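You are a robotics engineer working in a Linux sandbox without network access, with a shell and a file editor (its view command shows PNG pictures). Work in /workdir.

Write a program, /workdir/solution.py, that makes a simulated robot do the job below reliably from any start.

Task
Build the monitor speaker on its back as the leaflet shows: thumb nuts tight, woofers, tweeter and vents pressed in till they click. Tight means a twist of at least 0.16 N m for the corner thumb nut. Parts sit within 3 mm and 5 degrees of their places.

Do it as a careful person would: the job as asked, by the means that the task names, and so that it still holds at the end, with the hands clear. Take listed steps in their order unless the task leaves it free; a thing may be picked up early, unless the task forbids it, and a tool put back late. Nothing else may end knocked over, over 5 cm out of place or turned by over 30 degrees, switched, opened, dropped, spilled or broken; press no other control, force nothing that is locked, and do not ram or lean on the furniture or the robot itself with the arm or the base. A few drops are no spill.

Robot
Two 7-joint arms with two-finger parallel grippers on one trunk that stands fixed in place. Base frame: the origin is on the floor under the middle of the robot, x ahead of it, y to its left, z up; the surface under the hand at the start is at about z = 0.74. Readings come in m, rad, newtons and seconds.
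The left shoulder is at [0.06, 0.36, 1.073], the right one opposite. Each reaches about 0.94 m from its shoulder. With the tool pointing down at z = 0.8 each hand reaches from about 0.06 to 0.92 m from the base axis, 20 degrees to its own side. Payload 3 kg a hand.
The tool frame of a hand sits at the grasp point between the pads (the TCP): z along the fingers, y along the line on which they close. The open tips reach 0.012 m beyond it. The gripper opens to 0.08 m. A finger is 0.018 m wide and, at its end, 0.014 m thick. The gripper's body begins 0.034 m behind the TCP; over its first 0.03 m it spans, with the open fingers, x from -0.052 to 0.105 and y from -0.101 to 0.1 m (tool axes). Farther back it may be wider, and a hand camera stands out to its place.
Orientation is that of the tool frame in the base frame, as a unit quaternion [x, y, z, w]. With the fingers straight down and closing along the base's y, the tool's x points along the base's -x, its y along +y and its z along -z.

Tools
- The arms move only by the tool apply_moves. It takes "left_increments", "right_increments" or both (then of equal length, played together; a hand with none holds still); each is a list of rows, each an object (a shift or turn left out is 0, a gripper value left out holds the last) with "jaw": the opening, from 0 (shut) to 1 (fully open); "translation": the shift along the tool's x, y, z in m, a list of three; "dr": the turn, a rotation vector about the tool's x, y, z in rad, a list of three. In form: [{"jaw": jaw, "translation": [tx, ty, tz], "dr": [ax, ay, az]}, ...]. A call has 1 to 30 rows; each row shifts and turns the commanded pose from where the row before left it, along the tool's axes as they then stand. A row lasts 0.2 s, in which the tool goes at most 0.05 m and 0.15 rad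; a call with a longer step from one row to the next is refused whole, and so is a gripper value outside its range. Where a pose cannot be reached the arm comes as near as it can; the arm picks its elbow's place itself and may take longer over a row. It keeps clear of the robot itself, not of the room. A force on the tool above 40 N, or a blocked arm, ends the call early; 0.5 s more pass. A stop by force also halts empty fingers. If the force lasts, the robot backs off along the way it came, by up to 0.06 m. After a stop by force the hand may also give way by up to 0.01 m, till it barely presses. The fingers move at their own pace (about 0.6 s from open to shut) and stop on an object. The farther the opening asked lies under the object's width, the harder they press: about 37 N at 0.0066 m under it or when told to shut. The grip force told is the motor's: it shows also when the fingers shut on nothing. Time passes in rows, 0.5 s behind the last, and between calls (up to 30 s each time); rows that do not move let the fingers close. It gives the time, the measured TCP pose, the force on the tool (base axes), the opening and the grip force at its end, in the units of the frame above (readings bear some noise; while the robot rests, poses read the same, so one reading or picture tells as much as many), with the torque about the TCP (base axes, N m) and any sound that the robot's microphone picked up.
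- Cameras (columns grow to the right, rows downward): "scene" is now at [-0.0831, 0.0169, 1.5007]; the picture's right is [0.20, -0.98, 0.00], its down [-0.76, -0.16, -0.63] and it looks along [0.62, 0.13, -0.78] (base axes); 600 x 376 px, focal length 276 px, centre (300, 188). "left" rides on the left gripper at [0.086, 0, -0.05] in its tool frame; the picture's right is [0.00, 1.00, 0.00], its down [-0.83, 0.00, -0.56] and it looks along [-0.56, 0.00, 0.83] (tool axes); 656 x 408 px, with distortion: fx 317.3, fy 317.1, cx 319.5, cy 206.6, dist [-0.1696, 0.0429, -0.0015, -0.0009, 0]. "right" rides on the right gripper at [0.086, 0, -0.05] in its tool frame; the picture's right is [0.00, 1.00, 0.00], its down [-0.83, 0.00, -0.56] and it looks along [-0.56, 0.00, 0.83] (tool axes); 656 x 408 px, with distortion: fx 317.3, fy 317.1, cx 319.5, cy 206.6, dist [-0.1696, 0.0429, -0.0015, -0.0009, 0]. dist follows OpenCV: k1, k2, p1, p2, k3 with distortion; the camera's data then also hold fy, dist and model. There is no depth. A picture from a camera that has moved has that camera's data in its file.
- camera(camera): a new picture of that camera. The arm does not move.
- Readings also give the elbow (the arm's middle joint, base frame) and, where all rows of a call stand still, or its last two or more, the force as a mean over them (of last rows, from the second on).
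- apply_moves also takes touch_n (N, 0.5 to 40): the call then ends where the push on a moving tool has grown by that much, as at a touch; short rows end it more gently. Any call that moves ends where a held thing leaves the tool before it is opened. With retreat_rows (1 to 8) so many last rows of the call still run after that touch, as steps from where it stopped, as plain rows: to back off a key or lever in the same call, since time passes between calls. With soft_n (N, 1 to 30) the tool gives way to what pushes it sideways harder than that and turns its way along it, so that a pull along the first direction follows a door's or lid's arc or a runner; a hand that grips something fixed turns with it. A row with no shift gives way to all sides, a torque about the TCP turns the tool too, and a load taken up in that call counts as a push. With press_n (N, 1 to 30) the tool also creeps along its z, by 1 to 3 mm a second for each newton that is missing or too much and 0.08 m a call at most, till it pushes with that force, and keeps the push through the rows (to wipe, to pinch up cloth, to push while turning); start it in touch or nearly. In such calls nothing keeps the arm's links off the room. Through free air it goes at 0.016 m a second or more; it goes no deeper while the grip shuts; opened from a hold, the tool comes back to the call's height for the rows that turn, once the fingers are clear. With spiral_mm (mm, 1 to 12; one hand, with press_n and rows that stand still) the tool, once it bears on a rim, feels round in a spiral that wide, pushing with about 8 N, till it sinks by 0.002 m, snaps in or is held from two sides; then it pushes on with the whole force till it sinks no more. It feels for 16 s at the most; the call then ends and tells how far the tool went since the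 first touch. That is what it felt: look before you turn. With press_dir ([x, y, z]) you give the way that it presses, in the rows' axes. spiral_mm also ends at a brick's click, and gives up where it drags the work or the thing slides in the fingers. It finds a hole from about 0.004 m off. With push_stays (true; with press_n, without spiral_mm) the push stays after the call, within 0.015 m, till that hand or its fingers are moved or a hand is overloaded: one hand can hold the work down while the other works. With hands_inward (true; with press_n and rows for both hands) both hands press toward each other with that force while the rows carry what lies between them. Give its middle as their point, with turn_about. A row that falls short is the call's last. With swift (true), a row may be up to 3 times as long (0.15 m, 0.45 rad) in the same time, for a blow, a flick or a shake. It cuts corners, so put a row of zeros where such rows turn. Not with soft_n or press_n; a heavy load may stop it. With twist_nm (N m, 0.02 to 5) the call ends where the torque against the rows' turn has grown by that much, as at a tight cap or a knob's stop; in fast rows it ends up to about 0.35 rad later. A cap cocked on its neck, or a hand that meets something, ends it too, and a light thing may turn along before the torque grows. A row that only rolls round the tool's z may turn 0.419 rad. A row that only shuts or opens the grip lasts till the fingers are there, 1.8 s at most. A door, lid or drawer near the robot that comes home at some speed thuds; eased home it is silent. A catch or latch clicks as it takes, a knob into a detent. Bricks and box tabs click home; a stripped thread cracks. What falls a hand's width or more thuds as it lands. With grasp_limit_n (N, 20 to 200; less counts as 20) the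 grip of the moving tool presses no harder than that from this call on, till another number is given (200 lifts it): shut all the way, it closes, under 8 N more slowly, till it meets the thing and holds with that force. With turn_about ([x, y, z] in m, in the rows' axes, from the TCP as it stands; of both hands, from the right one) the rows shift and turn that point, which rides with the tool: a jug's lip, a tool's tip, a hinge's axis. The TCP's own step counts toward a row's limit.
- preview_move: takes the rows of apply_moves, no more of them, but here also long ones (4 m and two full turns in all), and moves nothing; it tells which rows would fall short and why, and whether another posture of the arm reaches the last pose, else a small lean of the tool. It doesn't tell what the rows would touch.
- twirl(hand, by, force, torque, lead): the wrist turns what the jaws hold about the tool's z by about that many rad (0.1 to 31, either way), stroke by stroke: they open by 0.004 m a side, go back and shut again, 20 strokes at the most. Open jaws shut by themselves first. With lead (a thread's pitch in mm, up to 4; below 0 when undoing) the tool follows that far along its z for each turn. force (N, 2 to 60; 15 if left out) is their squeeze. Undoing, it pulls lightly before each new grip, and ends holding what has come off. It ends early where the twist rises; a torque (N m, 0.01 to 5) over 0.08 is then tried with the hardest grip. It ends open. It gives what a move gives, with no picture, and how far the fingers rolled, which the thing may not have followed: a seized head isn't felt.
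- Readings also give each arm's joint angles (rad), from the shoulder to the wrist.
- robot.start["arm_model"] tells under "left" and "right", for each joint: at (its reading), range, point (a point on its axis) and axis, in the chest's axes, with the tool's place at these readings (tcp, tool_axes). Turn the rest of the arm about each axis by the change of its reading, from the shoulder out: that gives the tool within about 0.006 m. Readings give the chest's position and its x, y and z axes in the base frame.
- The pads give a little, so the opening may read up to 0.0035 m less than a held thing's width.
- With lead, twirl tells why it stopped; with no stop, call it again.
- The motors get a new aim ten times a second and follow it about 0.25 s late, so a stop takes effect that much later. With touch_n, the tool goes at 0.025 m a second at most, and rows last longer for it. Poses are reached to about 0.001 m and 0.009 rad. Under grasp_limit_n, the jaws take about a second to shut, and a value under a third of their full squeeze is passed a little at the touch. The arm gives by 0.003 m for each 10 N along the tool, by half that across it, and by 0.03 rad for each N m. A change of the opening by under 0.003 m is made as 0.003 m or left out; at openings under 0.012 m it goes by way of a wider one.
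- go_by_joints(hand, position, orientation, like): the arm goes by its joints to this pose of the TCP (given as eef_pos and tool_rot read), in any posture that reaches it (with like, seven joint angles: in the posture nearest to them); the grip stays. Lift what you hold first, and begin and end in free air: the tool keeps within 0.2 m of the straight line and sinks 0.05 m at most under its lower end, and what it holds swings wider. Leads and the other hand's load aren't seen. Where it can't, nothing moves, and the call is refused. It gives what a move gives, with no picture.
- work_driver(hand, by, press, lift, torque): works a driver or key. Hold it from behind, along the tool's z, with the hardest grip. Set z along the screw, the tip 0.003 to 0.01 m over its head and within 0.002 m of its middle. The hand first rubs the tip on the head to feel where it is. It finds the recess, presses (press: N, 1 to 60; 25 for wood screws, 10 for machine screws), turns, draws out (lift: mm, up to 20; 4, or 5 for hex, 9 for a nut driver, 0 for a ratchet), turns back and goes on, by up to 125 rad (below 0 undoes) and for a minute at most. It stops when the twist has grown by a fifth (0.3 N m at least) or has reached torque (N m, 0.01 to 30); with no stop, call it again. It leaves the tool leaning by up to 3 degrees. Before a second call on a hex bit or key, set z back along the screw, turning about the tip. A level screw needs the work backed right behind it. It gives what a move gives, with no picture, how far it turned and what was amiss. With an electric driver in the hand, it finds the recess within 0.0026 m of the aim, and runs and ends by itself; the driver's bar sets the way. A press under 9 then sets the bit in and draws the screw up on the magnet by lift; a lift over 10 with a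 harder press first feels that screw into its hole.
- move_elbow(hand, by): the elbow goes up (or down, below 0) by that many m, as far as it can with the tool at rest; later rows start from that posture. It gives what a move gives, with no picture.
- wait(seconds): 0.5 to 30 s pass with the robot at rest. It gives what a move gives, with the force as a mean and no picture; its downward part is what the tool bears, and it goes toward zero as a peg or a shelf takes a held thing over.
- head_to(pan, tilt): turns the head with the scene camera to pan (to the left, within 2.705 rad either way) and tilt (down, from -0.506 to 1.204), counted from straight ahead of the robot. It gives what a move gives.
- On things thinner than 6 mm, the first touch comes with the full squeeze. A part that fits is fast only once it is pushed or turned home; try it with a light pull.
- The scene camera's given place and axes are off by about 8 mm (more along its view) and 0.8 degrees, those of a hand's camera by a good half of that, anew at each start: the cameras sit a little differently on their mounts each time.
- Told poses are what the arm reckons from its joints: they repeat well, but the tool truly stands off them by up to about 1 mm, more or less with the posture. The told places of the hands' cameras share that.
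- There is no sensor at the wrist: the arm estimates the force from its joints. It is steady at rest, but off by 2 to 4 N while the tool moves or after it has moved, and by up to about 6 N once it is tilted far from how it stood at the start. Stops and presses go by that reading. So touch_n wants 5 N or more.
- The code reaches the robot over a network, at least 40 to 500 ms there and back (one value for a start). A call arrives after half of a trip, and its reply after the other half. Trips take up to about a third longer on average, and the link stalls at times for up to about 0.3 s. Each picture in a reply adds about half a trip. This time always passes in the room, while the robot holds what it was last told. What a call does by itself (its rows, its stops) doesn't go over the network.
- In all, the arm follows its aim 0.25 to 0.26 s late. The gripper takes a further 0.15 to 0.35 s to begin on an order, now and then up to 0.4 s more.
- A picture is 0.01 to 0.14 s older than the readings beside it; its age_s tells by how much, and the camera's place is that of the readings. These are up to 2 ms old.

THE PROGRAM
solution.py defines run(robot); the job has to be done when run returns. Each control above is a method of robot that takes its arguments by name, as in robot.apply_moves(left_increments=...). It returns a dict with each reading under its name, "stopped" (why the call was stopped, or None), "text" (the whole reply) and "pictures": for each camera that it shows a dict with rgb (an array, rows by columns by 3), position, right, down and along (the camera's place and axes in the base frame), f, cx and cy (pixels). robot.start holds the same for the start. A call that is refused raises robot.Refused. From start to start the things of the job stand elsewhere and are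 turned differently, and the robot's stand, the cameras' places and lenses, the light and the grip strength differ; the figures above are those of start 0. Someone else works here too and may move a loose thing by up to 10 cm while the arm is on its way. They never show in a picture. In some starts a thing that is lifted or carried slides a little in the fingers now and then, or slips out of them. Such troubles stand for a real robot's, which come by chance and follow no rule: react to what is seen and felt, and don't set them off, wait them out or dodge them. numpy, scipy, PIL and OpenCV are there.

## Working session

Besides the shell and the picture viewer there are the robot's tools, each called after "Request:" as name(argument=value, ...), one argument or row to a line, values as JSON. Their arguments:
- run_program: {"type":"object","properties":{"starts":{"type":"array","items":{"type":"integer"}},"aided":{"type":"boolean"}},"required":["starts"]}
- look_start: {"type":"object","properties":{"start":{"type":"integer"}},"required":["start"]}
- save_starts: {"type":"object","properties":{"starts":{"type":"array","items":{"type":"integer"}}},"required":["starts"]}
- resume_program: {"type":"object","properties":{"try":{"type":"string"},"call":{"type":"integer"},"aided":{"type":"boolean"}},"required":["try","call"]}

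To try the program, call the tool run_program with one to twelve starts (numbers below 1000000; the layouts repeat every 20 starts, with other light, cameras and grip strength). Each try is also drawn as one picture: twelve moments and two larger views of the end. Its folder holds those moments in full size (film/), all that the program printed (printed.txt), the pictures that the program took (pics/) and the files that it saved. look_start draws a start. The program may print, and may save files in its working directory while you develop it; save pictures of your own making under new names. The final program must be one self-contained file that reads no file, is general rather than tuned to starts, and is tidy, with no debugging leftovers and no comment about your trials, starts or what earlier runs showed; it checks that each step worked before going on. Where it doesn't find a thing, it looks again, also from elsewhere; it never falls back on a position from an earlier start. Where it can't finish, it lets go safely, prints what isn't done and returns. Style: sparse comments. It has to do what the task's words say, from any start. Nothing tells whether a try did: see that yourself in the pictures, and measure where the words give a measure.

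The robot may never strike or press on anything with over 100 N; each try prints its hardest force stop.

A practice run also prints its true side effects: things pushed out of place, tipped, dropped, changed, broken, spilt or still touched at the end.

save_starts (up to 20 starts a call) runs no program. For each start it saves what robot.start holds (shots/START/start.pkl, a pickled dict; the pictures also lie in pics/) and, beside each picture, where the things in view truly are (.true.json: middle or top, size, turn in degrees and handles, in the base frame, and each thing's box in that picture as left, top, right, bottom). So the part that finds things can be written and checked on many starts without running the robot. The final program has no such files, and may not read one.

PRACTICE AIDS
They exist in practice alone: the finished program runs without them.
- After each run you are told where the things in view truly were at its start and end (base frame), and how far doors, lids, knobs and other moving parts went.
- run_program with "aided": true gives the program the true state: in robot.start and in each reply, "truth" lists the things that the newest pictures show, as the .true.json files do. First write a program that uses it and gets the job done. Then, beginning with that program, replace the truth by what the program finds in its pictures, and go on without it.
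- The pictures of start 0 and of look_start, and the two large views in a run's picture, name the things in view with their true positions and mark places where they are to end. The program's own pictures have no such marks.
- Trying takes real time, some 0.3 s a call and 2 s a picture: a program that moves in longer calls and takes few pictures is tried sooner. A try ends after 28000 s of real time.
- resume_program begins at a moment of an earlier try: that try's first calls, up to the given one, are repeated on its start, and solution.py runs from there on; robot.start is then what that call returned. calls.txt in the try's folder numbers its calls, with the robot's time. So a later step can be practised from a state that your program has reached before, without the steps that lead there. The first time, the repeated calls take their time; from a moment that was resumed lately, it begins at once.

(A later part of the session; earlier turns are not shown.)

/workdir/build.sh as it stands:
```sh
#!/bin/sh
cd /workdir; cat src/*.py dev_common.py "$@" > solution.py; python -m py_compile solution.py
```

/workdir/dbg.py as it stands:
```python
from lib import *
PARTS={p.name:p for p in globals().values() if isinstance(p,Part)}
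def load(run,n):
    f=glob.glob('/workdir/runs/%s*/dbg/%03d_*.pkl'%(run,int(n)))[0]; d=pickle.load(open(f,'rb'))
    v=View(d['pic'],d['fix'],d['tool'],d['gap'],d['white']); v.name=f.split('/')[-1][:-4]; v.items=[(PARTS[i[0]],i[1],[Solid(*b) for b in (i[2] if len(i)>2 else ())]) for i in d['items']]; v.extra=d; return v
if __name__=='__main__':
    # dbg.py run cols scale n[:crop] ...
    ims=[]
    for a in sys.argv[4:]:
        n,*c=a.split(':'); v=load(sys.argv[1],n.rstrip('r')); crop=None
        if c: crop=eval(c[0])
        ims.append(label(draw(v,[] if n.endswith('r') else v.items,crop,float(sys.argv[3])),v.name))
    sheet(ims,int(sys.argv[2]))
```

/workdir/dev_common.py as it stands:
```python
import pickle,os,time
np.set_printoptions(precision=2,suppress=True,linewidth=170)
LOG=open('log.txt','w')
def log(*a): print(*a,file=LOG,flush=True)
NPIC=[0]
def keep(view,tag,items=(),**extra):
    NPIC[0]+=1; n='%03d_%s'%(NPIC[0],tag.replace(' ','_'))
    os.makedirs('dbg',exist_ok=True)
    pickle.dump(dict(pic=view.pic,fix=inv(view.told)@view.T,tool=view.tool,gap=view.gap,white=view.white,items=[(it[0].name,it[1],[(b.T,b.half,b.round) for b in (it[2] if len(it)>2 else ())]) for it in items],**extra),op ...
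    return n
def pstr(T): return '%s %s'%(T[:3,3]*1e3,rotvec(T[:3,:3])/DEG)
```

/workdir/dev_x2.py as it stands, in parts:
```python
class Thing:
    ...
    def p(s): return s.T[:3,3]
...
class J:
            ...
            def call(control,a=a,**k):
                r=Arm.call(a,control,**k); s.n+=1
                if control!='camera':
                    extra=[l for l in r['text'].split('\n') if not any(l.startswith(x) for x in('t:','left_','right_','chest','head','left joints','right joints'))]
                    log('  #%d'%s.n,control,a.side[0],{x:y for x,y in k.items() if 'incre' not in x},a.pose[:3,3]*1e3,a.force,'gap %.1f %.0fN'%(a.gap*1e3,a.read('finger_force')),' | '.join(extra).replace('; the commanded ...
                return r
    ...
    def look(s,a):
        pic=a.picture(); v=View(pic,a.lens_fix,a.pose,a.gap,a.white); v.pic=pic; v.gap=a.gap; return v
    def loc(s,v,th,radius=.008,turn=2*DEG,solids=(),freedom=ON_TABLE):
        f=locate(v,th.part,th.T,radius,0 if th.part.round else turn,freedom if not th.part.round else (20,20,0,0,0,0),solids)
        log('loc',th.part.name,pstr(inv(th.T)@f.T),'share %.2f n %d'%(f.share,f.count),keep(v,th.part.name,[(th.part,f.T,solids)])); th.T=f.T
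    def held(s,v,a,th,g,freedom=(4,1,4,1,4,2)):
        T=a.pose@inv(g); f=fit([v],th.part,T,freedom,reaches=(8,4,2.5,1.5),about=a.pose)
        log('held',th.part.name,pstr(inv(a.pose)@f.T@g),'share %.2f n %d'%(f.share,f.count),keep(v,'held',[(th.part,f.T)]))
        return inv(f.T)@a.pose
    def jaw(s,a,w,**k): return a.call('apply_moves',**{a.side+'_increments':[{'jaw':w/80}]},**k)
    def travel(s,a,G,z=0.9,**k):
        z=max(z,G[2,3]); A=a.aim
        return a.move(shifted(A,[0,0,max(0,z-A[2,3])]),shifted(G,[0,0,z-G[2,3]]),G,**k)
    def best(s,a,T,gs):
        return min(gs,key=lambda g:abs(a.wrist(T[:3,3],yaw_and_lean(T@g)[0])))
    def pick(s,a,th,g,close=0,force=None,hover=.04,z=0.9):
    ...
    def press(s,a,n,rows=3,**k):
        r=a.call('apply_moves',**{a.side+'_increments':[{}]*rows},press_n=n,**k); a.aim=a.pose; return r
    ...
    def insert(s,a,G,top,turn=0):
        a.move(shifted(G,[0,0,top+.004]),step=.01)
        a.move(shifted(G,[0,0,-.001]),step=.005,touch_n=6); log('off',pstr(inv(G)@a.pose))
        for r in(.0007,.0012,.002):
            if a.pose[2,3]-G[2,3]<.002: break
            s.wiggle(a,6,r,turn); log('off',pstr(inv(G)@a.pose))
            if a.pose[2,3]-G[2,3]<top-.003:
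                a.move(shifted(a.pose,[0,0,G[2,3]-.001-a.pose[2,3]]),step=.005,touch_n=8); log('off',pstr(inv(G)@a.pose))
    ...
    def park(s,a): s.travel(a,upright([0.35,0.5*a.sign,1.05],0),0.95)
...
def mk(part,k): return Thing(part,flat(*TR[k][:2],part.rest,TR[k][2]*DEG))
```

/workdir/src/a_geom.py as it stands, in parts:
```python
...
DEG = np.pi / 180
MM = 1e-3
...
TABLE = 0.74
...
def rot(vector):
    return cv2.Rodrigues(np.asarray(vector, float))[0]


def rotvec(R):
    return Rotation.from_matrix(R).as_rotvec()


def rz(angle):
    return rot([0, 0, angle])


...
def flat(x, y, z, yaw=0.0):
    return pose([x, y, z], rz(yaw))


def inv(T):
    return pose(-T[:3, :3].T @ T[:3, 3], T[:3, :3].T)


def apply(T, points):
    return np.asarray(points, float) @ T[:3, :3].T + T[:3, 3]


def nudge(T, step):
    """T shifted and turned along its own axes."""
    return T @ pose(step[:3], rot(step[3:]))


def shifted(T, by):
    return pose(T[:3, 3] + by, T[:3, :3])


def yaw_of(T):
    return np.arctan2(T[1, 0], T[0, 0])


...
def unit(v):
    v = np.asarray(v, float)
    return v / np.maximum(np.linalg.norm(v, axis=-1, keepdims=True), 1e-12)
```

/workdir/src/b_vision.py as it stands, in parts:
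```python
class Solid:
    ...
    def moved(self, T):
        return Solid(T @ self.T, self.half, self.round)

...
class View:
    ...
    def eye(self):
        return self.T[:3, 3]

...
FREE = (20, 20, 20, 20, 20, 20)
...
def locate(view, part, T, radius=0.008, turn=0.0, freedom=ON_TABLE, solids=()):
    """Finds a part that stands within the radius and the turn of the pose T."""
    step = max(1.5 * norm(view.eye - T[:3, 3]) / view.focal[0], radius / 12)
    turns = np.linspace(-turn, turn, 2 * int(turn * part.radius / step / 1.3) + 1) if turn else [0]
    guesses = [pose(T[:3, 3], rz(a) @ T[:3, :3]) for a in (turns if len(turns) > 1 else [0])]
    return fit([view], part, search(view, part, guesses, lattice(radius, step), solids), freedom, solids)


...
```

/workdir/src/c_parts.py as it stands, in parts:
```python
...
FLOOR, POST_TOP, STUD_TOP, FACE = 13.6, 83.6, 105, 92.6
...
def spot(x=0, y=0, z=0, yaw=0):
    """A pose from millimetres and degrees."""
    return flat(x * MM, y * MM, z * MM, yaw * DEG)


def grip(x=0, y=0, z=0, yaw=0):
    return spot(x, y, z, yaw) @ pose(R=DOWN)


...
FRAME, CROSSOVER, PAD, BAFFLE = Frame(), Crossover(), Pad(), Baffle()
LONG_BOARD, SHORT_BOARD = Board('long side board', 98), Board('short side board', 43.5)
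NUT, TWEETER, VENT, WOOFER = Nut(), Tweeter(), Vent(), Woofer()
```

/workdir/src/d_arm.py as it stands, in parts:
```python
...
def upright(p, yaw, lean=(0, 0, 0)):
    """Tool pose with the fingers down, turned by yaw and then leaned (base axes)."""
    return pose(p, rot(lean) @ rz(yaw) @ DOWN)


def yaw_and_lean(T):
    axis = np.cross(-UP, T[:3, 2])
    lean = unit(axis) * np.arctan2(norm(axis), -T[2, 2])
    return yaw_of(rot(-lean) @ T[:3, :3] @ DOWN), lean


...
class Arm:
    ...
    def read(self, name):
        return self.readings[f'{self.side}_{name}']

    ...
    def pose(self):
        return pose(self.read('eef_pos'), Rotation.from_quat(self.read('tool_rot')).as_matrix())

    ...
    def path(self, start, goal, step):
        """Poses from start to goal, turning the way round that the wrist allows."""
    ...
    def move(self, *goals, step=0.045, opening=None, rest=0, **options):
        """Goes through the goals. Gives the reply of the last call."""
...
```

View /workdir/v/a.png

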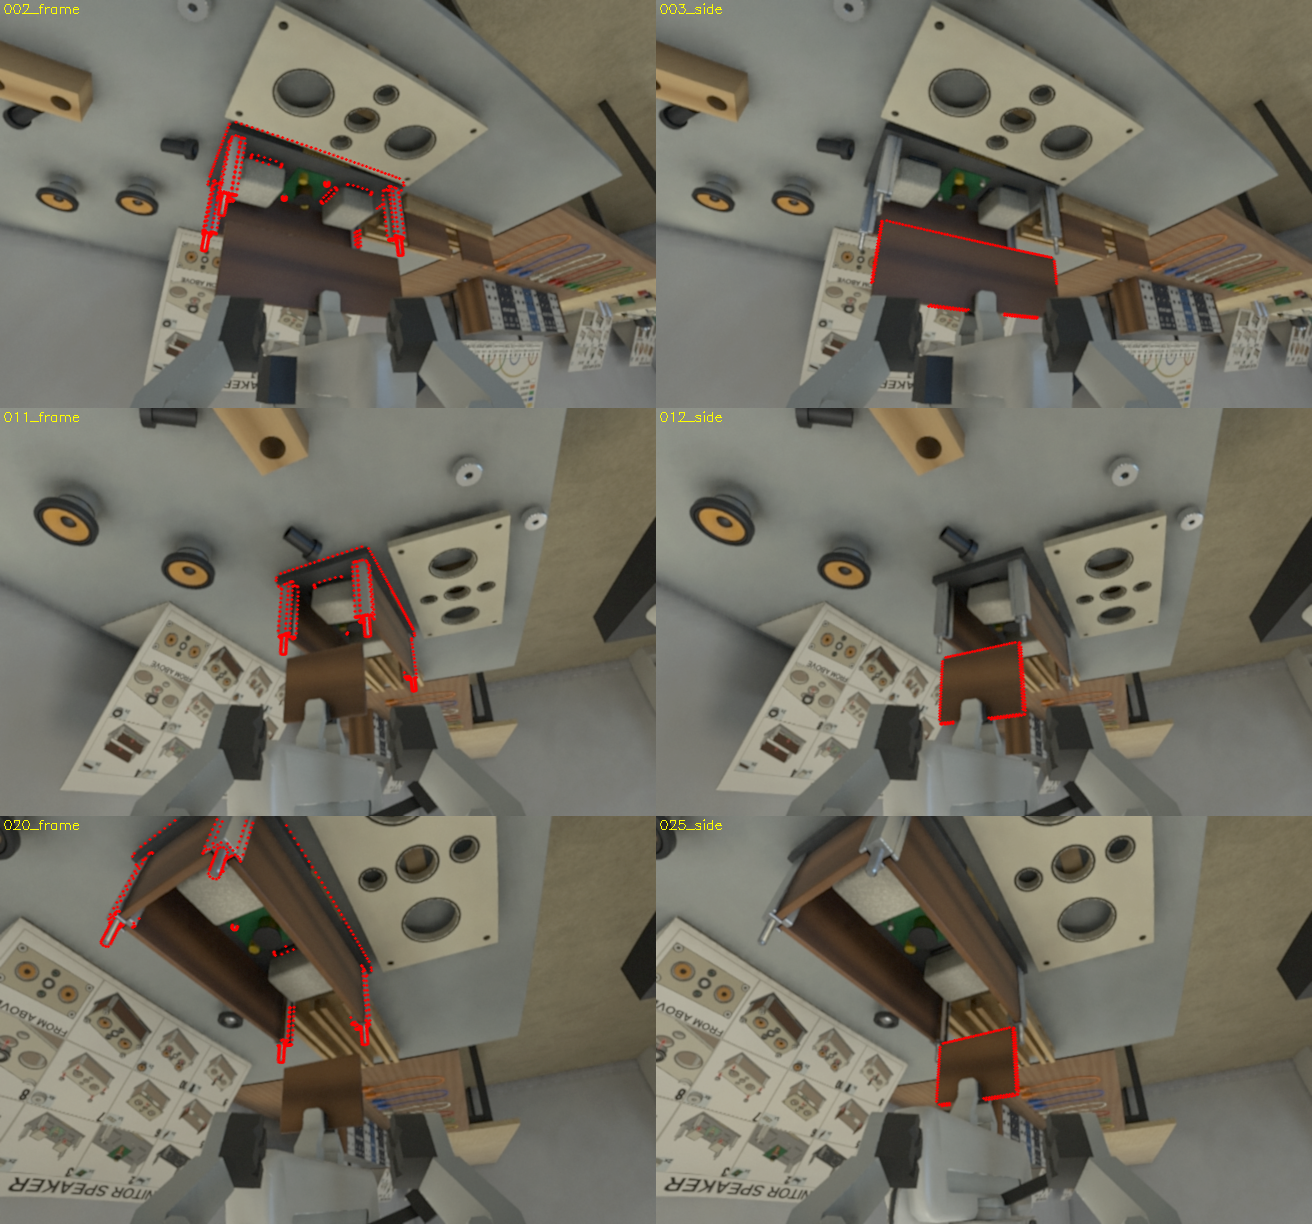

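```bash
cd /workdir && sed -i 's/FLOOR, POST_TOP, STUD_TOP, FACE = .*/FLOOR, POST_TOP, STUD_TOP, FACE = 14, 84, 105, 93/' src/c_parts.py && tail -2 runs/011_start0/calls.txt && cat > dev_r.py <<'EOF'
def run(robot):
    j=J(robot); a=j.L; o=j.R; fr=Thing(FRAME,flat(.596,.142,TABLE,-87.7*DEG))
    rng=np.random.default_rng(0); E=[]
    for k in range(10):
        G=upright([.5+rng.uniform(-.05,.1),-.3+rng.uniform(-.1,.1),.93],rng.uniform(-1,2)); e=[]
        def err(): d=inv(G)@o.pose; e.append([np.hypot(*d[:2,3])*1e3,abs(rotvec(d[:3,:3])[2])*1e3]); return np.r_[d[:3,3],rotvec(d[:3,:3])]
        Arm.move(o,shifted(G,[0,0,.02])); o.move(G,step=.01); err(); o.move(G,rest=3); d=err(); b=np.zeros(6)
        for i in range(3): b-=0.5*d; o.move(nudge(G,b)); d=err()
        E.append(np.array(e).T.ravel())
    log(np.array(E)); j.park(o)
    M=[(CROSSOVER,spot(z=FLOOR)),(PAD,spot(63,z=FLOOR)),(PAD,spot(-63,z=FLOOR))]+[(LONG_BOARD,spot(0,49*s,FLOOR)) for s in(1,-1)]+[(SHORT_BOARD,spot(104*s,0,FLOOR,90)) for s in(1,-1)]
    occ=lambda:[b.moved(fr.T@T) for p,T in M for b in p.body]
    th=mk(BAFFLE,'b'); g=j.best(a,th.T,th.part.grips); g=j.pick(a,th,g,hover=.08)
    a.move(shifted(a.aim,[0,0,.12]),step=.02); g=j.held(j.look(a),a,th,g,(3,3,3,3,3,3))
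    seat=j.best(a,fr.T,[spot(0,0,FACE,yaw=y)@g for y in(0,180)])@inv(g)
    j.travel(a,nudge(shifted(fr.T@seat@g,[0,0,.14]),[-.03,0,0,0,0,0]),.94)
    v=j.look(a); g=j.held(v,a,th,g,(3,3,3,3,3,3)); j.loc(v,fr,.004,1*DEG,occ()+[b.moved(a.pose@inv(g)) for b in th.part.solids])
    j.travel(a,nudge(shifted(fr.T@seat@g,[0,0,.08]),[-.0,0,0,0,0,0]))
    v=j.look(a); j.loc(v,fr,.002,0,occ()+[b.moved(a.pose@inv(g)) for b in th.part.solids])
    G=fr.T@seat@g; log('goal',G[:3,3]*1e3)
    j.insert(a,G,.021,.4*DEG); j.held(j.look(a),a,th,g,(3,3,3,3,3,3))
    j.jaw(a,34); a.move(shifted(a.aim,[0,0,.1]),step=.02); th.T=fr.T@seat; j.loc(j.look(a),th,.003,0,freedom=FREE); j.park(a)
    a=j.R; bf=th; th=mk(NUT,'n3'); g=grip(z=15,yaw=0); j.pick(a,th,g,force=20)
    a.move(shifted(a.aim,[0,0,.09]),step=.02); g=j.held(j.look(a),a,th,g,(3,1,3,1,3,0))
    S=fr.T@spot(104,-49,FACE); S[:3,:3]=np.eye(3); j.travel(a,shifted(S@g,[0,0,.04]))
    v=j.look(a); g=j.held(v,a,th,g,(3,1,3,1,3,0)); j.loc(v,bf,.004,0,[b.moved(a.pose@inv(g)) for b in th.part.solids],FREE)
    S=bf.T@spot(*(apply(inv(bf.T),S[:3,3])[:2]>0)*np.array([208,98])-[104,49]); S[:3,:3]=np.eye(3); G=S@g; log('goal',G[:3,3]*1e3)
    a.move(shifted(G,[0,0,.018]),step=.01); a.move(G,step=.003,touch_n=6); log('off',pstr(inv(G)@a.pose)); keep(j.look(a),'nut')
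    j.press(a,8,spiral_mm=2); log('off',pstr(inv(G)@a.pose)); keep(j.look(a),'nut')
    for k in range(3):
        a.call('twirl',hand=a.side,by=6.28,force=20,torque=.22,lead=1.0); a.aim=a.pose; log('off',pstr(inv(G)@a.pose)); keep(j.look(a),'nut')
EOF
./build.sh dev_x2.py dev_r.py
```

```text
109 203.2 s apply_moves
110 207.3 s apply_moves
```

Request:
resume_program(
  try="011_start0",
  call=110,
  aided=true,
)

```text
start 0: the program ran to its end; ended at 435 s after 101 calls; force stops 0; side effects: none; picture: runs/012_start0/film.png
truly, at the start (base frame, m): speaker frame middle [0.597, 0.145, 0.792], turned -88.0 degrees; crossover board middle [0.411, -0.139, 0.75], turned -90.0 degrees; damping pad middle [0.418, 0.45, 0.755], turned -132.0 degrees; damping pad middle [0.455, 0.349, 0.755], turned -44.0 degrees; long side board middle [0.612, 0.385, 0.783], turned -90.0 degrees; long side board middle [0.657, 0.385, 0.783], turned -90.0 degrees; short side board middle [0.567, 0.443, 0.783], turned -90.0 degrees; short side board middle [0.567, 0.327, 0.783], turned -90.0 degrees; front baffle middle [0.457, 0.13, 0.758], turned -90.0 degrees; corner thumb nut middle [0.552, -0.276, 0.747], turned 38.0 degrees; corner thumb nut middle [0.451, -0.292, 0.747], turned 34.0 degrees; corner thumb nut middle [0.367, 0.045, 0.747], turned 25.0 degrees; corner thumb nut middle [0.43, -0.037, 0.747], turned -29.0 degrees; tweeter middle [0.738, 0.262, 0.752], turned 12.0 degrees; bass vent middle [0.6, -0.017, 0.751], turned -67.0 degrees; bass vent middle [0.622, -0.183, 0.751], turned 139.0 degrees
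truly, at the end (base frame, m): speaker frame middle [0.596, 0.142, 0.792], turned -88.0 degrees; crossover board middle [0.597, 0.142, 0.764], turned -88.0 degrees; damping pad middle [0.594, 0.079, 0.772], turned -88.0 degrees; damping pad middle [0.595, 0.206, 0.769], turned 93.0 degrees; long side board middle [0.645, 0.144, 0.789], turned -88.0 degrees; long side board middle [0.547, 0.14, 0.789], turned -88.0 degrees; short side board middle [0.6, 0.039, 0.789], turned 2.0 degrees; short side board middle [0.592, 0.246, 0.789], turned 1.0 degrees; front baffle middle [0.597, 0.143, 0.828], turned -88.0 degrees; corner thumb nut middle [0.552, -0.276, 0.747], turned 38.0 degrees; corner thumb nut middle [0.451, -0.292, 0.747], turned 34.0 degrees; corner thumb nut middle [0.367, 0.045, 0.747], turned 25.0 degrees; corner thumb nut middle [0.551, 0.037, 0.843], turned -15.0 degrees; tweeter middle [0.738, 0.262, 0.752], turned 12.0 degrees; bass vent middle [0.6, -0.017, 0.751], turned -67.0 degrees; bass vent middle [0.622, -0.183, 0.751], turned 139.0 degrees
```

```bash
cd /workdir && cat runs/012_start0/log.txt | cut -c1-330 | grep -v "apply_moves . {} .*N $" ; python dbg.py 012 2 1 5 6 12 13 15 17
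```

```text
[[0.87 0.73 0.82 0.82 0.52 3.46 3.46 3.46 3.46 5.48]
 [0.9  0.99 0.61 0.61 0.56 0.48 0.48 1.78 1.04 1.04]
 [1.12 1.05 0.23 0.23 0.2  1.87 1.87 3.77 3.77 4.46]
 [1.03 1.04 0.22 0.16 0.16 2.6  2.6  2.6  6.34 2.6 ]
 [0.62 0.5  0.69 0.59 0.77 5.2  5.2  2.01 2.01 2.01]
 [1.16 1.03 0.67 0.58 0.37 0.48 0.48 2.03 2.03 0.48]
 [0.71 0.71 0.71 0.65 0.54 0.63 0.63 0.63 0.63 0.63]
 [0.66 0.67 0.34 0.27 0.34 3.54 3.54 3.54 0.93 0.93]
 [0.25 0.43 0.43 0.47 0.71 7.73 7.73 3.92 2.24 2.24]
 [0.47 0.7  0.48 0.62 0.44 4.41 4.41 4.41 4.41 4.54]]
loc front baffle [-0.24 -0.02  0.  ] [0.   0.   0.42] share 0.99 n 305 001_front_baffle
  #65 apply_moves l {'touch_n': 8} [457.7 156.3 765.2] [-2.1 -0.7  1.8] gap 36.4 0N 
  #66 apply_moves l {'grasp_limit_n': 200} [457.8 156.4 765.3] [-1.4 -0.8  2.1] gap 25.2 37N 
held front baffle [-0.96  1.73  0.13] [-0.1   0.08 -0.5 ] share 0.90 n 174 002_held
held front baffle [ 0.09 -0.07 -0.23] [ 0.01  0.09 -0.  ] share 0.96 n 185 003_held
loc frame [-0.32  0.49  0.  ] [0.   0.   0.27] share 0.63 n 163 004_frame
loc frame [-0.1   0.18  0.  ] [ 0.    0.   -0.11] share 0.61 n 129 005_frame
goal [595.75 166.93 835.19]
  #75 apply_moves l {'touch_n': 6} [596.2 167.6 835.4] [-1.4  1.9  2.7] gap 25.2 37N 
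off [-0.48  0.65 -0.21] [-0.09 -0.06 -0.29]
held front baffle [ 0.09 -0.14  0.06] [0.03 0.21 0.09] share 0.87 n 168 006_held
loc front baffle [-0.6   0.57 -0.25] [-0.09  0.06  0.21] share 0.95 n 292 007_front_baffle
loc thumb nut [ 0.05 -0.83  0.  ] [0. 0. 0.] share 0.69 n 33 008_thumb_nut
  #84 apply_moves r {'touch_n': 8} [431.4 -36.1 757.6] [-1.6  1.1  0.5] gap 39.4 0N 
  #85 apply_moves r {'grasp_limit_n': 20} [431.5 -36.3 756.8] [-1.2  1.1  0.7] gap 21.8 18N 
held thumb nut [-0.91 -0.19  2.67] [ 0.22  0.39 -0.  ] share 0.69 n 25 009_held
held thumb nut [ 1.34 -0.81 -0.33] [-0.2  -2.56  0.  ] share 0.61 n 22 010_held
loc front baffle [ 0.78 -1.    0.61] [ 0.12 -0.15 -0.25] share 0.95 n 215 011_front_baffle
goal [552.07  37.26 850.77]
  #92 apply_moves r {'touch_n': 6} [553.4  37.8 860.9] [-1.   0.3  0.8] gap 21.8 18N stopped in row 7 (right hand): TOUCH
off [ -0.95   0.55 -10.17] [-0.33 -0.22 -0.  ]
  #94 apply_moves r {'press_n': 8, 'spiral_mm': 2} [553.   37.  855.3] [-0.6  0.8  1.4] gap 21.8 18N the right tool went since the first touch: [-0.0006, -0.0008, -0.0051] | stopped in row 3 (right hand): it sank and bears again, or is held from two sides; the commanded pose is now the measured one
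off [-0.76 -0.26 -4.56] [ 0.13 -0.22  0.24]
  #96 twirl r {'hand': 'right', 'by': 6.28, 'force': 20, 'torque': 0.22, 'lead': 1.0} [551.6  36.9 854. ] [-2.7  1.   0.3] gap 34.3 0N fingers rolled: 6.283 | strokes: 4
off [ 0.59 -0.36 -3.21] [-0.45 -0.11  0.45]
  #98 twirl r {'hand': 'right', 'by': 6.28, 'force': 20, 'torque': 0.22, 'lead': 1.0} [551.1  36.7 852.3] [-1.   0.7  0. ] gap 34.3 0N fingers rolled: 6.283 | strokes: 4
off [ 1.02 -0.56 -1.49] [-0.34  0.01  0.57]
  #100 twirl r {'hand': 'right', 'by': 6.28, 'force': 20, 'torque': 0.22, 'lead': 1.0} [551.2  36.7 851. ] [-1.3  1.1  0.6] gap 34.3 0N fingers rolled: 6.283 | strokes: 4
off [ 0.88 -0.56 -0.2 ] [-0.67  0.46 -0.01]Traceback (most recent call last):
  File "/workdir/dbg.py", line 10, in <module>
    n,*c=a.split(':'); v=load(sys.argv[1],n.rstrip('r')); crop=None
                         ~~~~^^^^^^^^^^^^^^^^^^^^^^^^^^^
  File "/workdir/dbg.py", line 4, in load
    f=glob.glob('/workdir/runs/%s*/dbg/%03d_*.pkl'%(run,int(n)))[0]; d=pickle.load(open(f,'rb'))
      ~~~~~~~~~~~~~~~~~~~~~~~~~~~~~~~~~~~~~~~~~~~~~~~~~~~~~~~~~~^^^
IndexError: list index out of range
```

View /workdir/v/a.png

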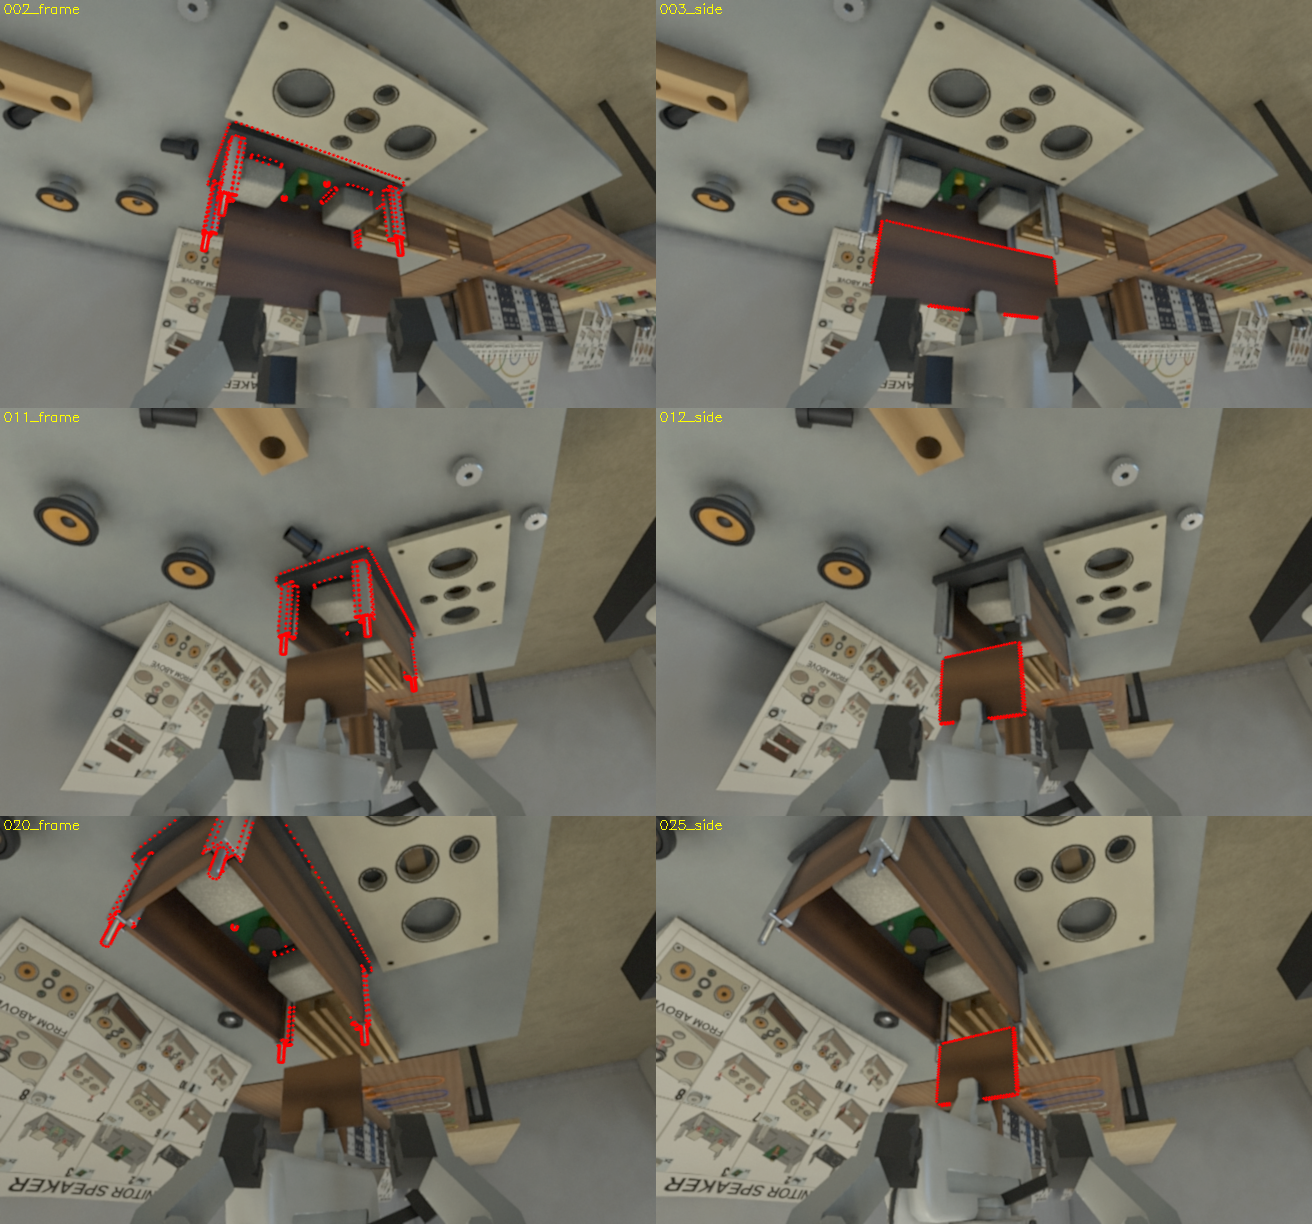

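```bash
cd /workdir && python - <<'EOF'
s=open('dbg.py').read()
s=s.replace("    ims=[]\n","    ims=[]\n    if os.path.exists('v/a.png'): os.remove('v/a.png')\n").replace("n,*c=a.split(':'); v=load(sys.argv[1],n.rstrip('r')); crop=None","n,*c=a.split(':'); crop=None\n        try: v=load(sys.argv[1],n.rstrip('r'))\n        except IndexError: continue")
open('dbg.py','w').write(s)
EOF
python dbg.py 012 2 1 5 6 10 16
```

```text
(no output)
```

View /workdir/v/a.png

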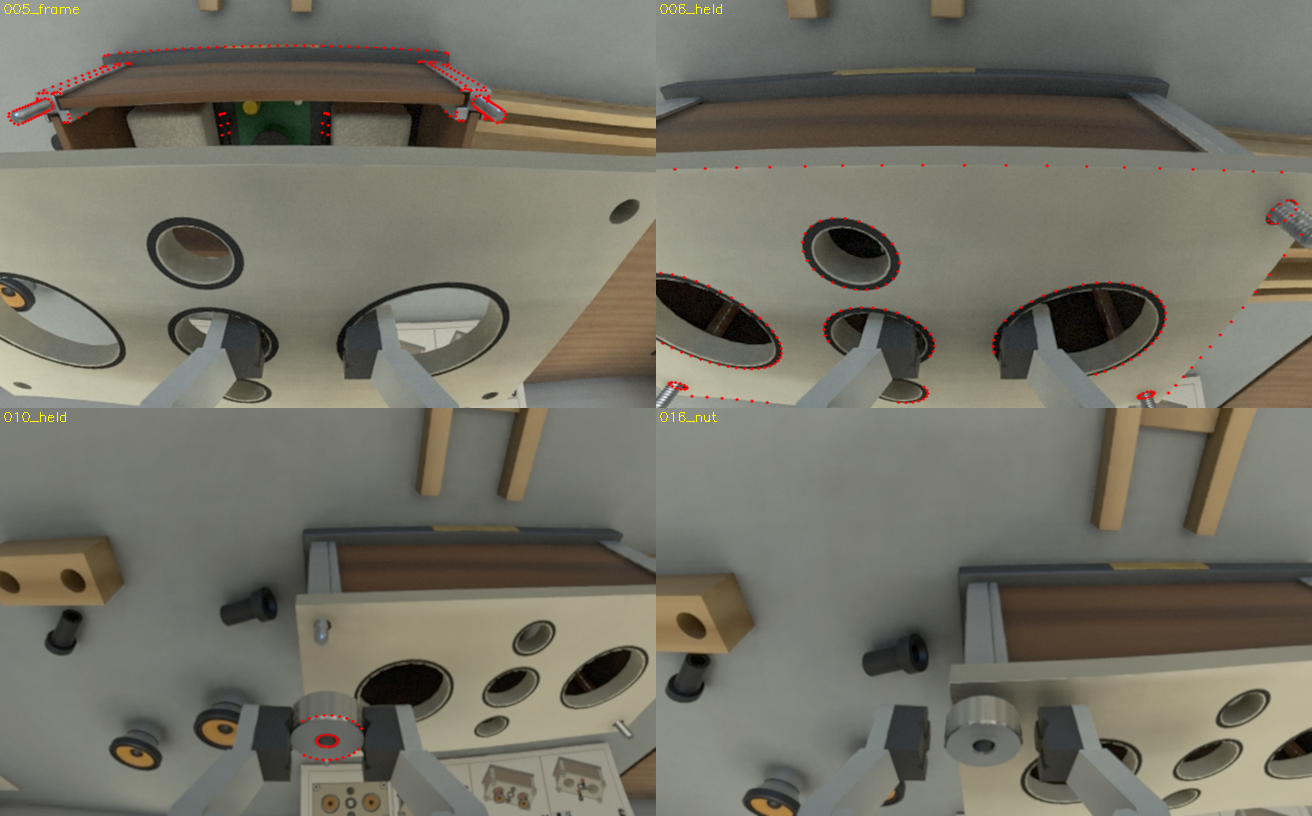

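```bash
cd /workdir && tail -1 runs/012_start0/calls.txt && cat > dev_r.py <<'EOF'
def run(robot):
    j=J(robot); a=j.R
    for k in range(2):
        r=a.call('twirl',hand=a.side,by=25,force=20,torque=.24,lead=1.0); a.aim=a.pose; log(a.read('moment')); keep(j.look(a),'nut')
    a.move(shifted(a.aim,[0,0,.06]),step=.02); j.park(a)
    bf=Thing(BAFFLE,flat(.597,.143,TABLE+FACE*MM,-87.7*DEG))
    def fitin(a,th,g,xy,yaw,depth,w):
        S=bf.T@spot(*xy,-depth); S[:3,:3]=np.eye(3); G=upright(S[:3,3],yaw); S=pose(S[:3,3],G[:3,:3]@inv(g)[:3,:3]); S[:3,:3]=rz(yaw_of(S))
        j.travel(a,shifted(S@g,[0,0,depth*MM+.025]),.93)
        v=j.look(a); g=j.held(v,a,th,g,(3,1,3,1,3,0)); j.loc(v,bf,.003,0,[b.moved(a.pose@inv(g)) for b in th.part.solids],FREE)
        S[:3,3]=(bf.T@spot(*xy,-depth))[:3,3]; G=S@g; log('goal',G[:3,3]*1e3)
        a.move(shifted(G,[0,0,depth*MM+.004]),step=.01); a.move(G,step=.003,touch_n=6); log('off',pstr(inv(G)@a.pose))
        if a.pose[2,3]-G[2,3]>depth*MM-.003: j.press(a,8,spiral_mm=2); log('off',pstr(inv(G)@a.pose))
        keep(j.look(a),'in'); j.jaw(a,th.part.width+10); a.move(shifted(a.aim,[0,0,.03]),step=.015); th.T=S; j.loc(j.look(a),th,.002,0,freedom=FREE)
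        top=S[2,3]+max(b.T[2,3]+b.half[2] for b in th.part.solids); P=upright([*S[:2,3],top+.012],yaw); log('press goal',P[:3,3]*1e3)
        j.jaw(a,w); a.move(P,step=.005,touch_n=6)
        for n in(10,16,22,30): j.press(a,n,8)
        keep(j.look(a),'pressed'); a.move(shifted(a.aim,[0,0,.04]),step=.02,opening=.06); j.loc(j.look(a),th,.002,0,freedom=FREE)
    a=j.L; th=mk(TWEETER,'t'); g=j.pick(a,th,grip(z=24,yaw=0)); a.move(shifted(a.aim,[0,0,.1]),step=.02); fitin(a,th,g,(0,0),0,16.2,22); j.park(a)
    # vent
    a=j.R; b=j.L; c=np.array([.6,-.017,.751]); j.travel(a,upright(c+[0,0,.07],0),opening=.034); v=j.look(a)
    f=max((locate(v,VENT,pose(c,rz(y*DEG)@rot([0,82.5*DEG,0]))@spot(z=-19),0.003,8*DEG,(5,5,5,5,5,0)) for y in range(0,360,15)),key=lambda f:f.share*f.count)
    th=Thing(VENT,f.T); ax=f.T[:3,2]; log('vent',pstr(f.T),f.share,keep(v,'vent',[(VENT,f.T)])); p=apply(f.T,[0,0,.008]); p[2]=TABLE+.0145
    G=upright(p,np.arctan2(ax[1],ax[0])); j.travel(a,shifted(G,[0,0,.03])); a.move(G,step=.01,touch_n=8); j.jaw(a,0,grasp_limit_n=200); g=inv(th.T)@a.pose
    a.move(shifted(a.aim,[0,0,.1]),step=.02); g=j.held(j.look(a),a,th,g,(3,1,3,0,5,5))
    H=upright([.45,0,1.0],90*DEG,[42*DEG,0,0]); j.travel(a,H); g=j.held(j.look(a),a,th,g,(3,1,3,0,5,5)); V=a.pose@inv(g)
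    z=-V[:3,2]; x=unit(a.pose[:3,2]-z*(z@a.pose[:3,2])); GB=pose(apply(V,[0,0,.040]),np.c_[x,np.cross(z,x),z]); log('GB',GB[:3,3],yaw_and_lean(GB))
    j.travel(b,nudge(GB,[0,0,-.05,0,0,0]),opening=.04); vb=j.look(b); keep(vb,'taker',[(VENT,V)])
    b.move(GB,step=.01,touch_n=8); log('off',pstr(inv(GB)@b.pose),b.read('joint angles'),a.read('joint angles')); keep(j.look(b),'taker',[(VENT,V)]); j.jaw(b,0,grasp_limit_n=200); j.jaw(a,34)
    a.move(nudge(a.aim,[0,0,-.05,0,0,0]),step=.02); j.park(a); g=inv(V)@b.pose; g=j.held(j.look(b),b,th,g,(3,1,3,2,5,0))
    g=grip(z=40); b.move(upright([.5,.1,.98],0)); g=j.held(j.look(b),b,th,g,(3,1,3,2,5,0))
    fitin(b,th,g,(0,-36),0,30,10); j.park(b)
    a=j.R; th=Thing(WOOFER,flat(.72,-.052,TABLE)); g=j.pick(a,th,grip(z=38,yaw=0)); a.move(shifted(a.aim,[0,0,.1]),step=.02); fitin(a,th,g,(62,0),0,29.7,48); j.park(a)
EOF
./build.sh dev_x2.py dev_r.py
```

```text
211 434.3 s camera
```

Request:
resume_program(
  try="012_start0",
  call=211,
  aided=true,
)

```text
start 0: the program ran to its end; ended at 718 s after 95 calls; force stops 0; side effects: none; picture: runs/013_start0/film.png
truly, at the start (base frame, m): speaker frame middle [0.597, 0.145, 0.792], turned -88.0 degrees; crossover board middle [0.411, -0.139, 0.75], turned -90.0 degrees; damping pad middle [0.418, 0.45, 0.755], turned -132.0 degrees; damping pad middle [0.455, 0.349, 0.755], turned -44.0 degrees; long side board middle [0.612, 0.385, 0.783], turned -90.0 degrees; long side board middle [0.657, 0.385, 0.783], turned -90.0 degrees; short side board middle [0.567, 0.443, 0.783], turned -90.0 degrees; short side board middle [0.567, 0.327, 0.783], turned -90.0 degrees; front baffle middle [0.457, 0.13, 0.758], turned -90.0 degrees; corner thumb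 nut middle [0.552, -0.276, 0.747], turned 38.0 degrees; corner thumb nut middle [0.451, -0.292, 0.747], turned 34.0 degrees; corner thumb nut middle [0.367, 0.045, 0.747], turned 25.0 degrees; corner thumb nut middle [0.43, -0.037, 0.747], turned -29.0 degrees; tweeter middle [0.738, 0.262, 0.752], turned 12.0 degrees; bass vent middle [0.6, -0.017, 0.751], turned -67.0 degrees; bass vent middle [0.622, -0.183, 0.751], turned 139.0 degrees
truly, at the end (base frame, m): speaker frame middle [0.595, 0.142, 0.792], turned -89.0 degrees; long side board middle [0.644, 0.143, 0.789], turned -88.0 degrees; long side board middle [0.546, 0.14, 0.789], turned -89.0 degrees; short side board middle [0.598, 0.038, 0.789], turned 2.0 degrees; short side board middle [0.592, 0.246, 0.789], turned 1.0 degrees; front baffle middle [0.595, 0.142, 0.828], turned -88.0 degrees; corner thumb nut middle [0.552, -0.276, 0.747], turned 38.0 degrees; corner thumb nut middle [0.451, -0.292, 0.747], turned 34.0 degrees; corner thumb nut middle [0.367, 0.045, 0.747], turned 25.0 degrees; corner thumb nut middle [0.548, 0.037, 0.84], turned -53.0 degrees; tweeter middle [0.738, 0.262, 0.752], turned 12.0 degrees; bass vent middle [0.559, 0.142, 0.822], turned 15.0 degrees; bass vent middle [0.622, -0.183, 0.751], turned 139.0 degrees; woofer middle [0.597, 0.081, 0.822], turned -165.0 degrees; woofer middle [0.775, -0.164, 0.759], turned 90.0 degrees; white piano key middle [0.473, -0.515, 0.752], turned -88.0 degrees
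```

```bash
cd /workdir && cat runs/013_start0/log.txt | cut -c1-300 | grep -v "apply_moves . {} .*N $" | sed 's/apply_moves //; s/the commanded pose is now the measured one//' ; python dbg.py 013 3 0.7 3 4 10 13 14 15 18 20 28
```

```text
  #1 twirl r {'hand': 'right', 'by': 25, 'force': 20, 'torque': 0.24, 'lead': 1.0} [549.8  36.1 849.7] [-1.2  0.6  1.5] gap 34.3 0N fingers rolled: 17.279 | strokes: 7
[-0.07, -0.02, 0.15]
  #3 twirl r {'hand': 'right', 'by': 25, 'force': 20, 'torque': 0.24, 'lead': 1.0} [549.5  36.4 850.4] [-1.7  0.4  1.5] gap 34.3 0N fingers rolled: 8.587 | strokes: 6 | stopped: the twist at the wrist rose to the torque asked for
[0.04, -0.32, -0.02]
loc tweeter [-0.95  0.22  0.  ] [0. 0. 0.] share 1.00 n 44 003_tweeter
  #10 l {'touch_n': 8} [736.8 262.5 782.9] [-0.2  0.5  2.2] gap 54.1 0N stopped in row 2 (left hand): TOUCH
  #11 l {'grasp_limit_n': 40} [736.5 262.5 783.3] [-1.1  1.5  2.1] gap 0.0 26N 
held tweeter [ 0. -0. -0.] [ 0. -0.  0.] share 0.00 n 0 004_held
loc front baffle [ 0.36 -2.28  0.04] [-0.08  0.05 -0.35] share 0.91 n 241 005_front_baffle
goal [594.16 142.84 860.14]
  #17 l {'touch_n': 6} [592.9 143.4 858.2] [0.9 1.  1.3] gap 0.0 26N 
off [1.25 0.56 1.95] [-0.11 -0.69 -0.  ]
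loc tweeter [ 0.88 -0.21  0.  ] [0. 0. 0.] share 0.36 n 16 007_tweeter
press goal [594.72 142.56 851.74]
  #23 l {'touch_n': 6} [594.  142.7 850.1] [-1.6  0.5  1.3] gap 22.1 0N 
  #24 l {'press_n': 10} [593.6 142.8 845.4] [-4.7  2.5  9.4] gap 21.8 0N 
  #25 l {'press_n': 16} [593.6 142.8 845.4] [-7.   3.4 15.9] gap 21.8 0N 
  #26 l {'press_n': 22} [593.6 142.7 845.4] [-9.8  5.2 21.9] gap 21.8 0N 
  #27 l {'press_n': 30} [593.6 142.7 845.4] [-12.1   6.3  28.7] gap 21.8 0N 
loc tweeter [ 0.1  -0.24  0.  ] [ 0.  0. -0.] share 0.39 n 17 009_tweeter
vent [606.41 -35.3  748.21] [-78.75  52.    90.6 ] 0.9027777777777778 010_vent
  #35 r {'touch_n': 8} [602.4 -26.9 755.6] [-1.2  1.6  1.8] gap 34.3 0N 
  #36 r {'grasp_limit_n': 200} [602.3 -26.9 755.6] [-1.   1.5  1.5] gap 15.6 37N 
held bass vent [-1.58  0.62 -1.65] [0.   2.15 1.48] share 0.77 n 10 011_held
held bass vent [-0.61  0.23 -0.87] [-0.    4.64 -2.59] share 0.77 n 10 012_held
GB [0.45 0.03 1.02] (np.float64(-1.5576780544554496), array([-0.82, -0.02,  0.  ]))
  #43 l {'touch_n': 8} [ 448.7   26.3 1020.9] [-0.8  3.6  3.3] gap 39.8 0N 
off [ 0.31  0.04 -0.35] [0.13 0.13 0.08] [1.433, -0.216, -0.806, 2.51, 1.126, 0.539, -1.892] [0.026, -0.072, 0.63, 2.433, 1.223, 0.644, -1.888]
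  #45 l {'grasp_limit_n': 200} [ 448.8   26.3 1021. ] [0.1 2.9 3.4] gap 23.5 37N 
held bass vent [-0.82  0.38 -0.85] [0.53 5.51 0.  ] share 0.98 n 49 015_held
held bass vent [-1.41  0.57 -0.25] [0.34 5.77 0.  ] share 0.83 n 43 016_held
held bass vent [ 0.15 -0.45 -0.  ] [-0.1  -0.11 -0.  ] share 0.82 n 41 017_held
loc front baffle [ 0.04 -0.21 -0.1 ] [-0.   -0.03 -0.01] share 0.90 n 224 018_front_baffle
goal [557.28 141.17 842.62]
  #55 l {'touch_n': 6} [557.8 141.  873. ] [-0.9  1.4  0.4] gap 23.5 37N stopped in row 3 (left hand): TOUCH
off [ -3.51  -0.05 -30.18] [-0.33 -0.08  0.22]
  #56 l {'press_n': 8, 'spiral_mm': 2} [556.3 141.5 846. ] [-3.  -0.3  3. ] gap 23.5 37N the left tool went since the first touch: [-0.0015, 0.0006, -0.0272] | stopped in row 3 (left hand): it sank and bears again, or is held from two sides; 
off [ 0.64  0.34 -3.46] [0.25 0.95 0.31]
loc bass vent [ 0.78 -0.14  0.  ] [ 0.  0. -0.] share 0.26 n 17 020_bass_vent
press goal [558.51 141.29 852.7 ]
  #62 l {'touch_n': 6} [559.  141.2 854.9] [0.5 1.9 2.5] gap 9.2 0N stopped in row 5 (left hand): TOUCH
  #63 l {'press_n': 10} [559.5 141.4 854.5] [-1.2  1.2  8.7] gap 9.2 0N 
  #64 l {'press_n': 16} [559.5 141.4 854.4] [-2.2  4.2 15.4] gap 9.2 0N 
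  #65 l {'press_n': 22} [559.  141.2 853.6] [-5.7  5.1 23.2] gap 9.2 0N heard: snap
  #66 l {'press_n': 30} [559.1 141.2 853.6] [-7.9  6.1 30.3] gap 9.2 0N 
loc bass vent [-0.46  0.5   0.  ] [0. 0. 0.] share 0.49 n 31 022_bass_vent
loc woofer [-0.14 -0.32  0.  ] [0. 0. 0.] share 0.96 n 96 023_woofer
  #74 r {'touch_n': 8} [717.9 -52.2 776.4] [-2.4  1.9  1.4] gap 78.2 0N 
  #75 r {'grasp_limit_n': 40} [717.8 -52.1 776.4] [-2.4  2.   0.5] gap 57.1 37N 
held woofer [-1.38  0.43 -0.15] [ 0.1   0.18 -0.  ] share 0.72 n 62 024_held
loc front baffle [0.08 0.17 0.14] [ 0.   -0.08 -0.17] share 0.80 n 179 025_front_baffle
goal [593.15  80.21 839.69]
  #81 r {'touch_n': 6} [591.8  80.3 853.9] [ 0.1  1.8 -0.8] gap 57.1 37N stopped in row 9 (right hand): TOUCH
off [  1.37   0.14 -14.21] [-0.24  0.06 -0.  ]
loc woofer [ 0.71 -1.    0.  ] [0. 0. 0.] share 0.98 n 98 027_woofer
press goal [596.59  80.42 851.44]
  #87 r {'touch_n': 6} [595.6  80.9 854.6] [-1.5  1.1  0.7] gap 48.3 0N stopped in row 7 (right hand): TOUCH
  #88 r {'press_n': 10} [595.7  81.  854.4] [-2.   1.3  9.7] gap 48.3 0N 
  #89 r {'press_n': 16} [595.7  81.3 854.3] [-3.6 -0.5 15.5] gap 48.3 0N 
  #90 r {'press_n': 22} [595.4  81.1 853.5] [-8.5 -4.8 21.8] gap 48.3 0N heard: snap
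  #91 r {'press_n': 30} [595.4  81.2 853.4] [-11.1  -7.4  29.5] gap 48.3 0N 
loc woofer [-0.73  0.4   0.  ] [0. 0. 0.] share 0.93 n 93 029_woofer
```

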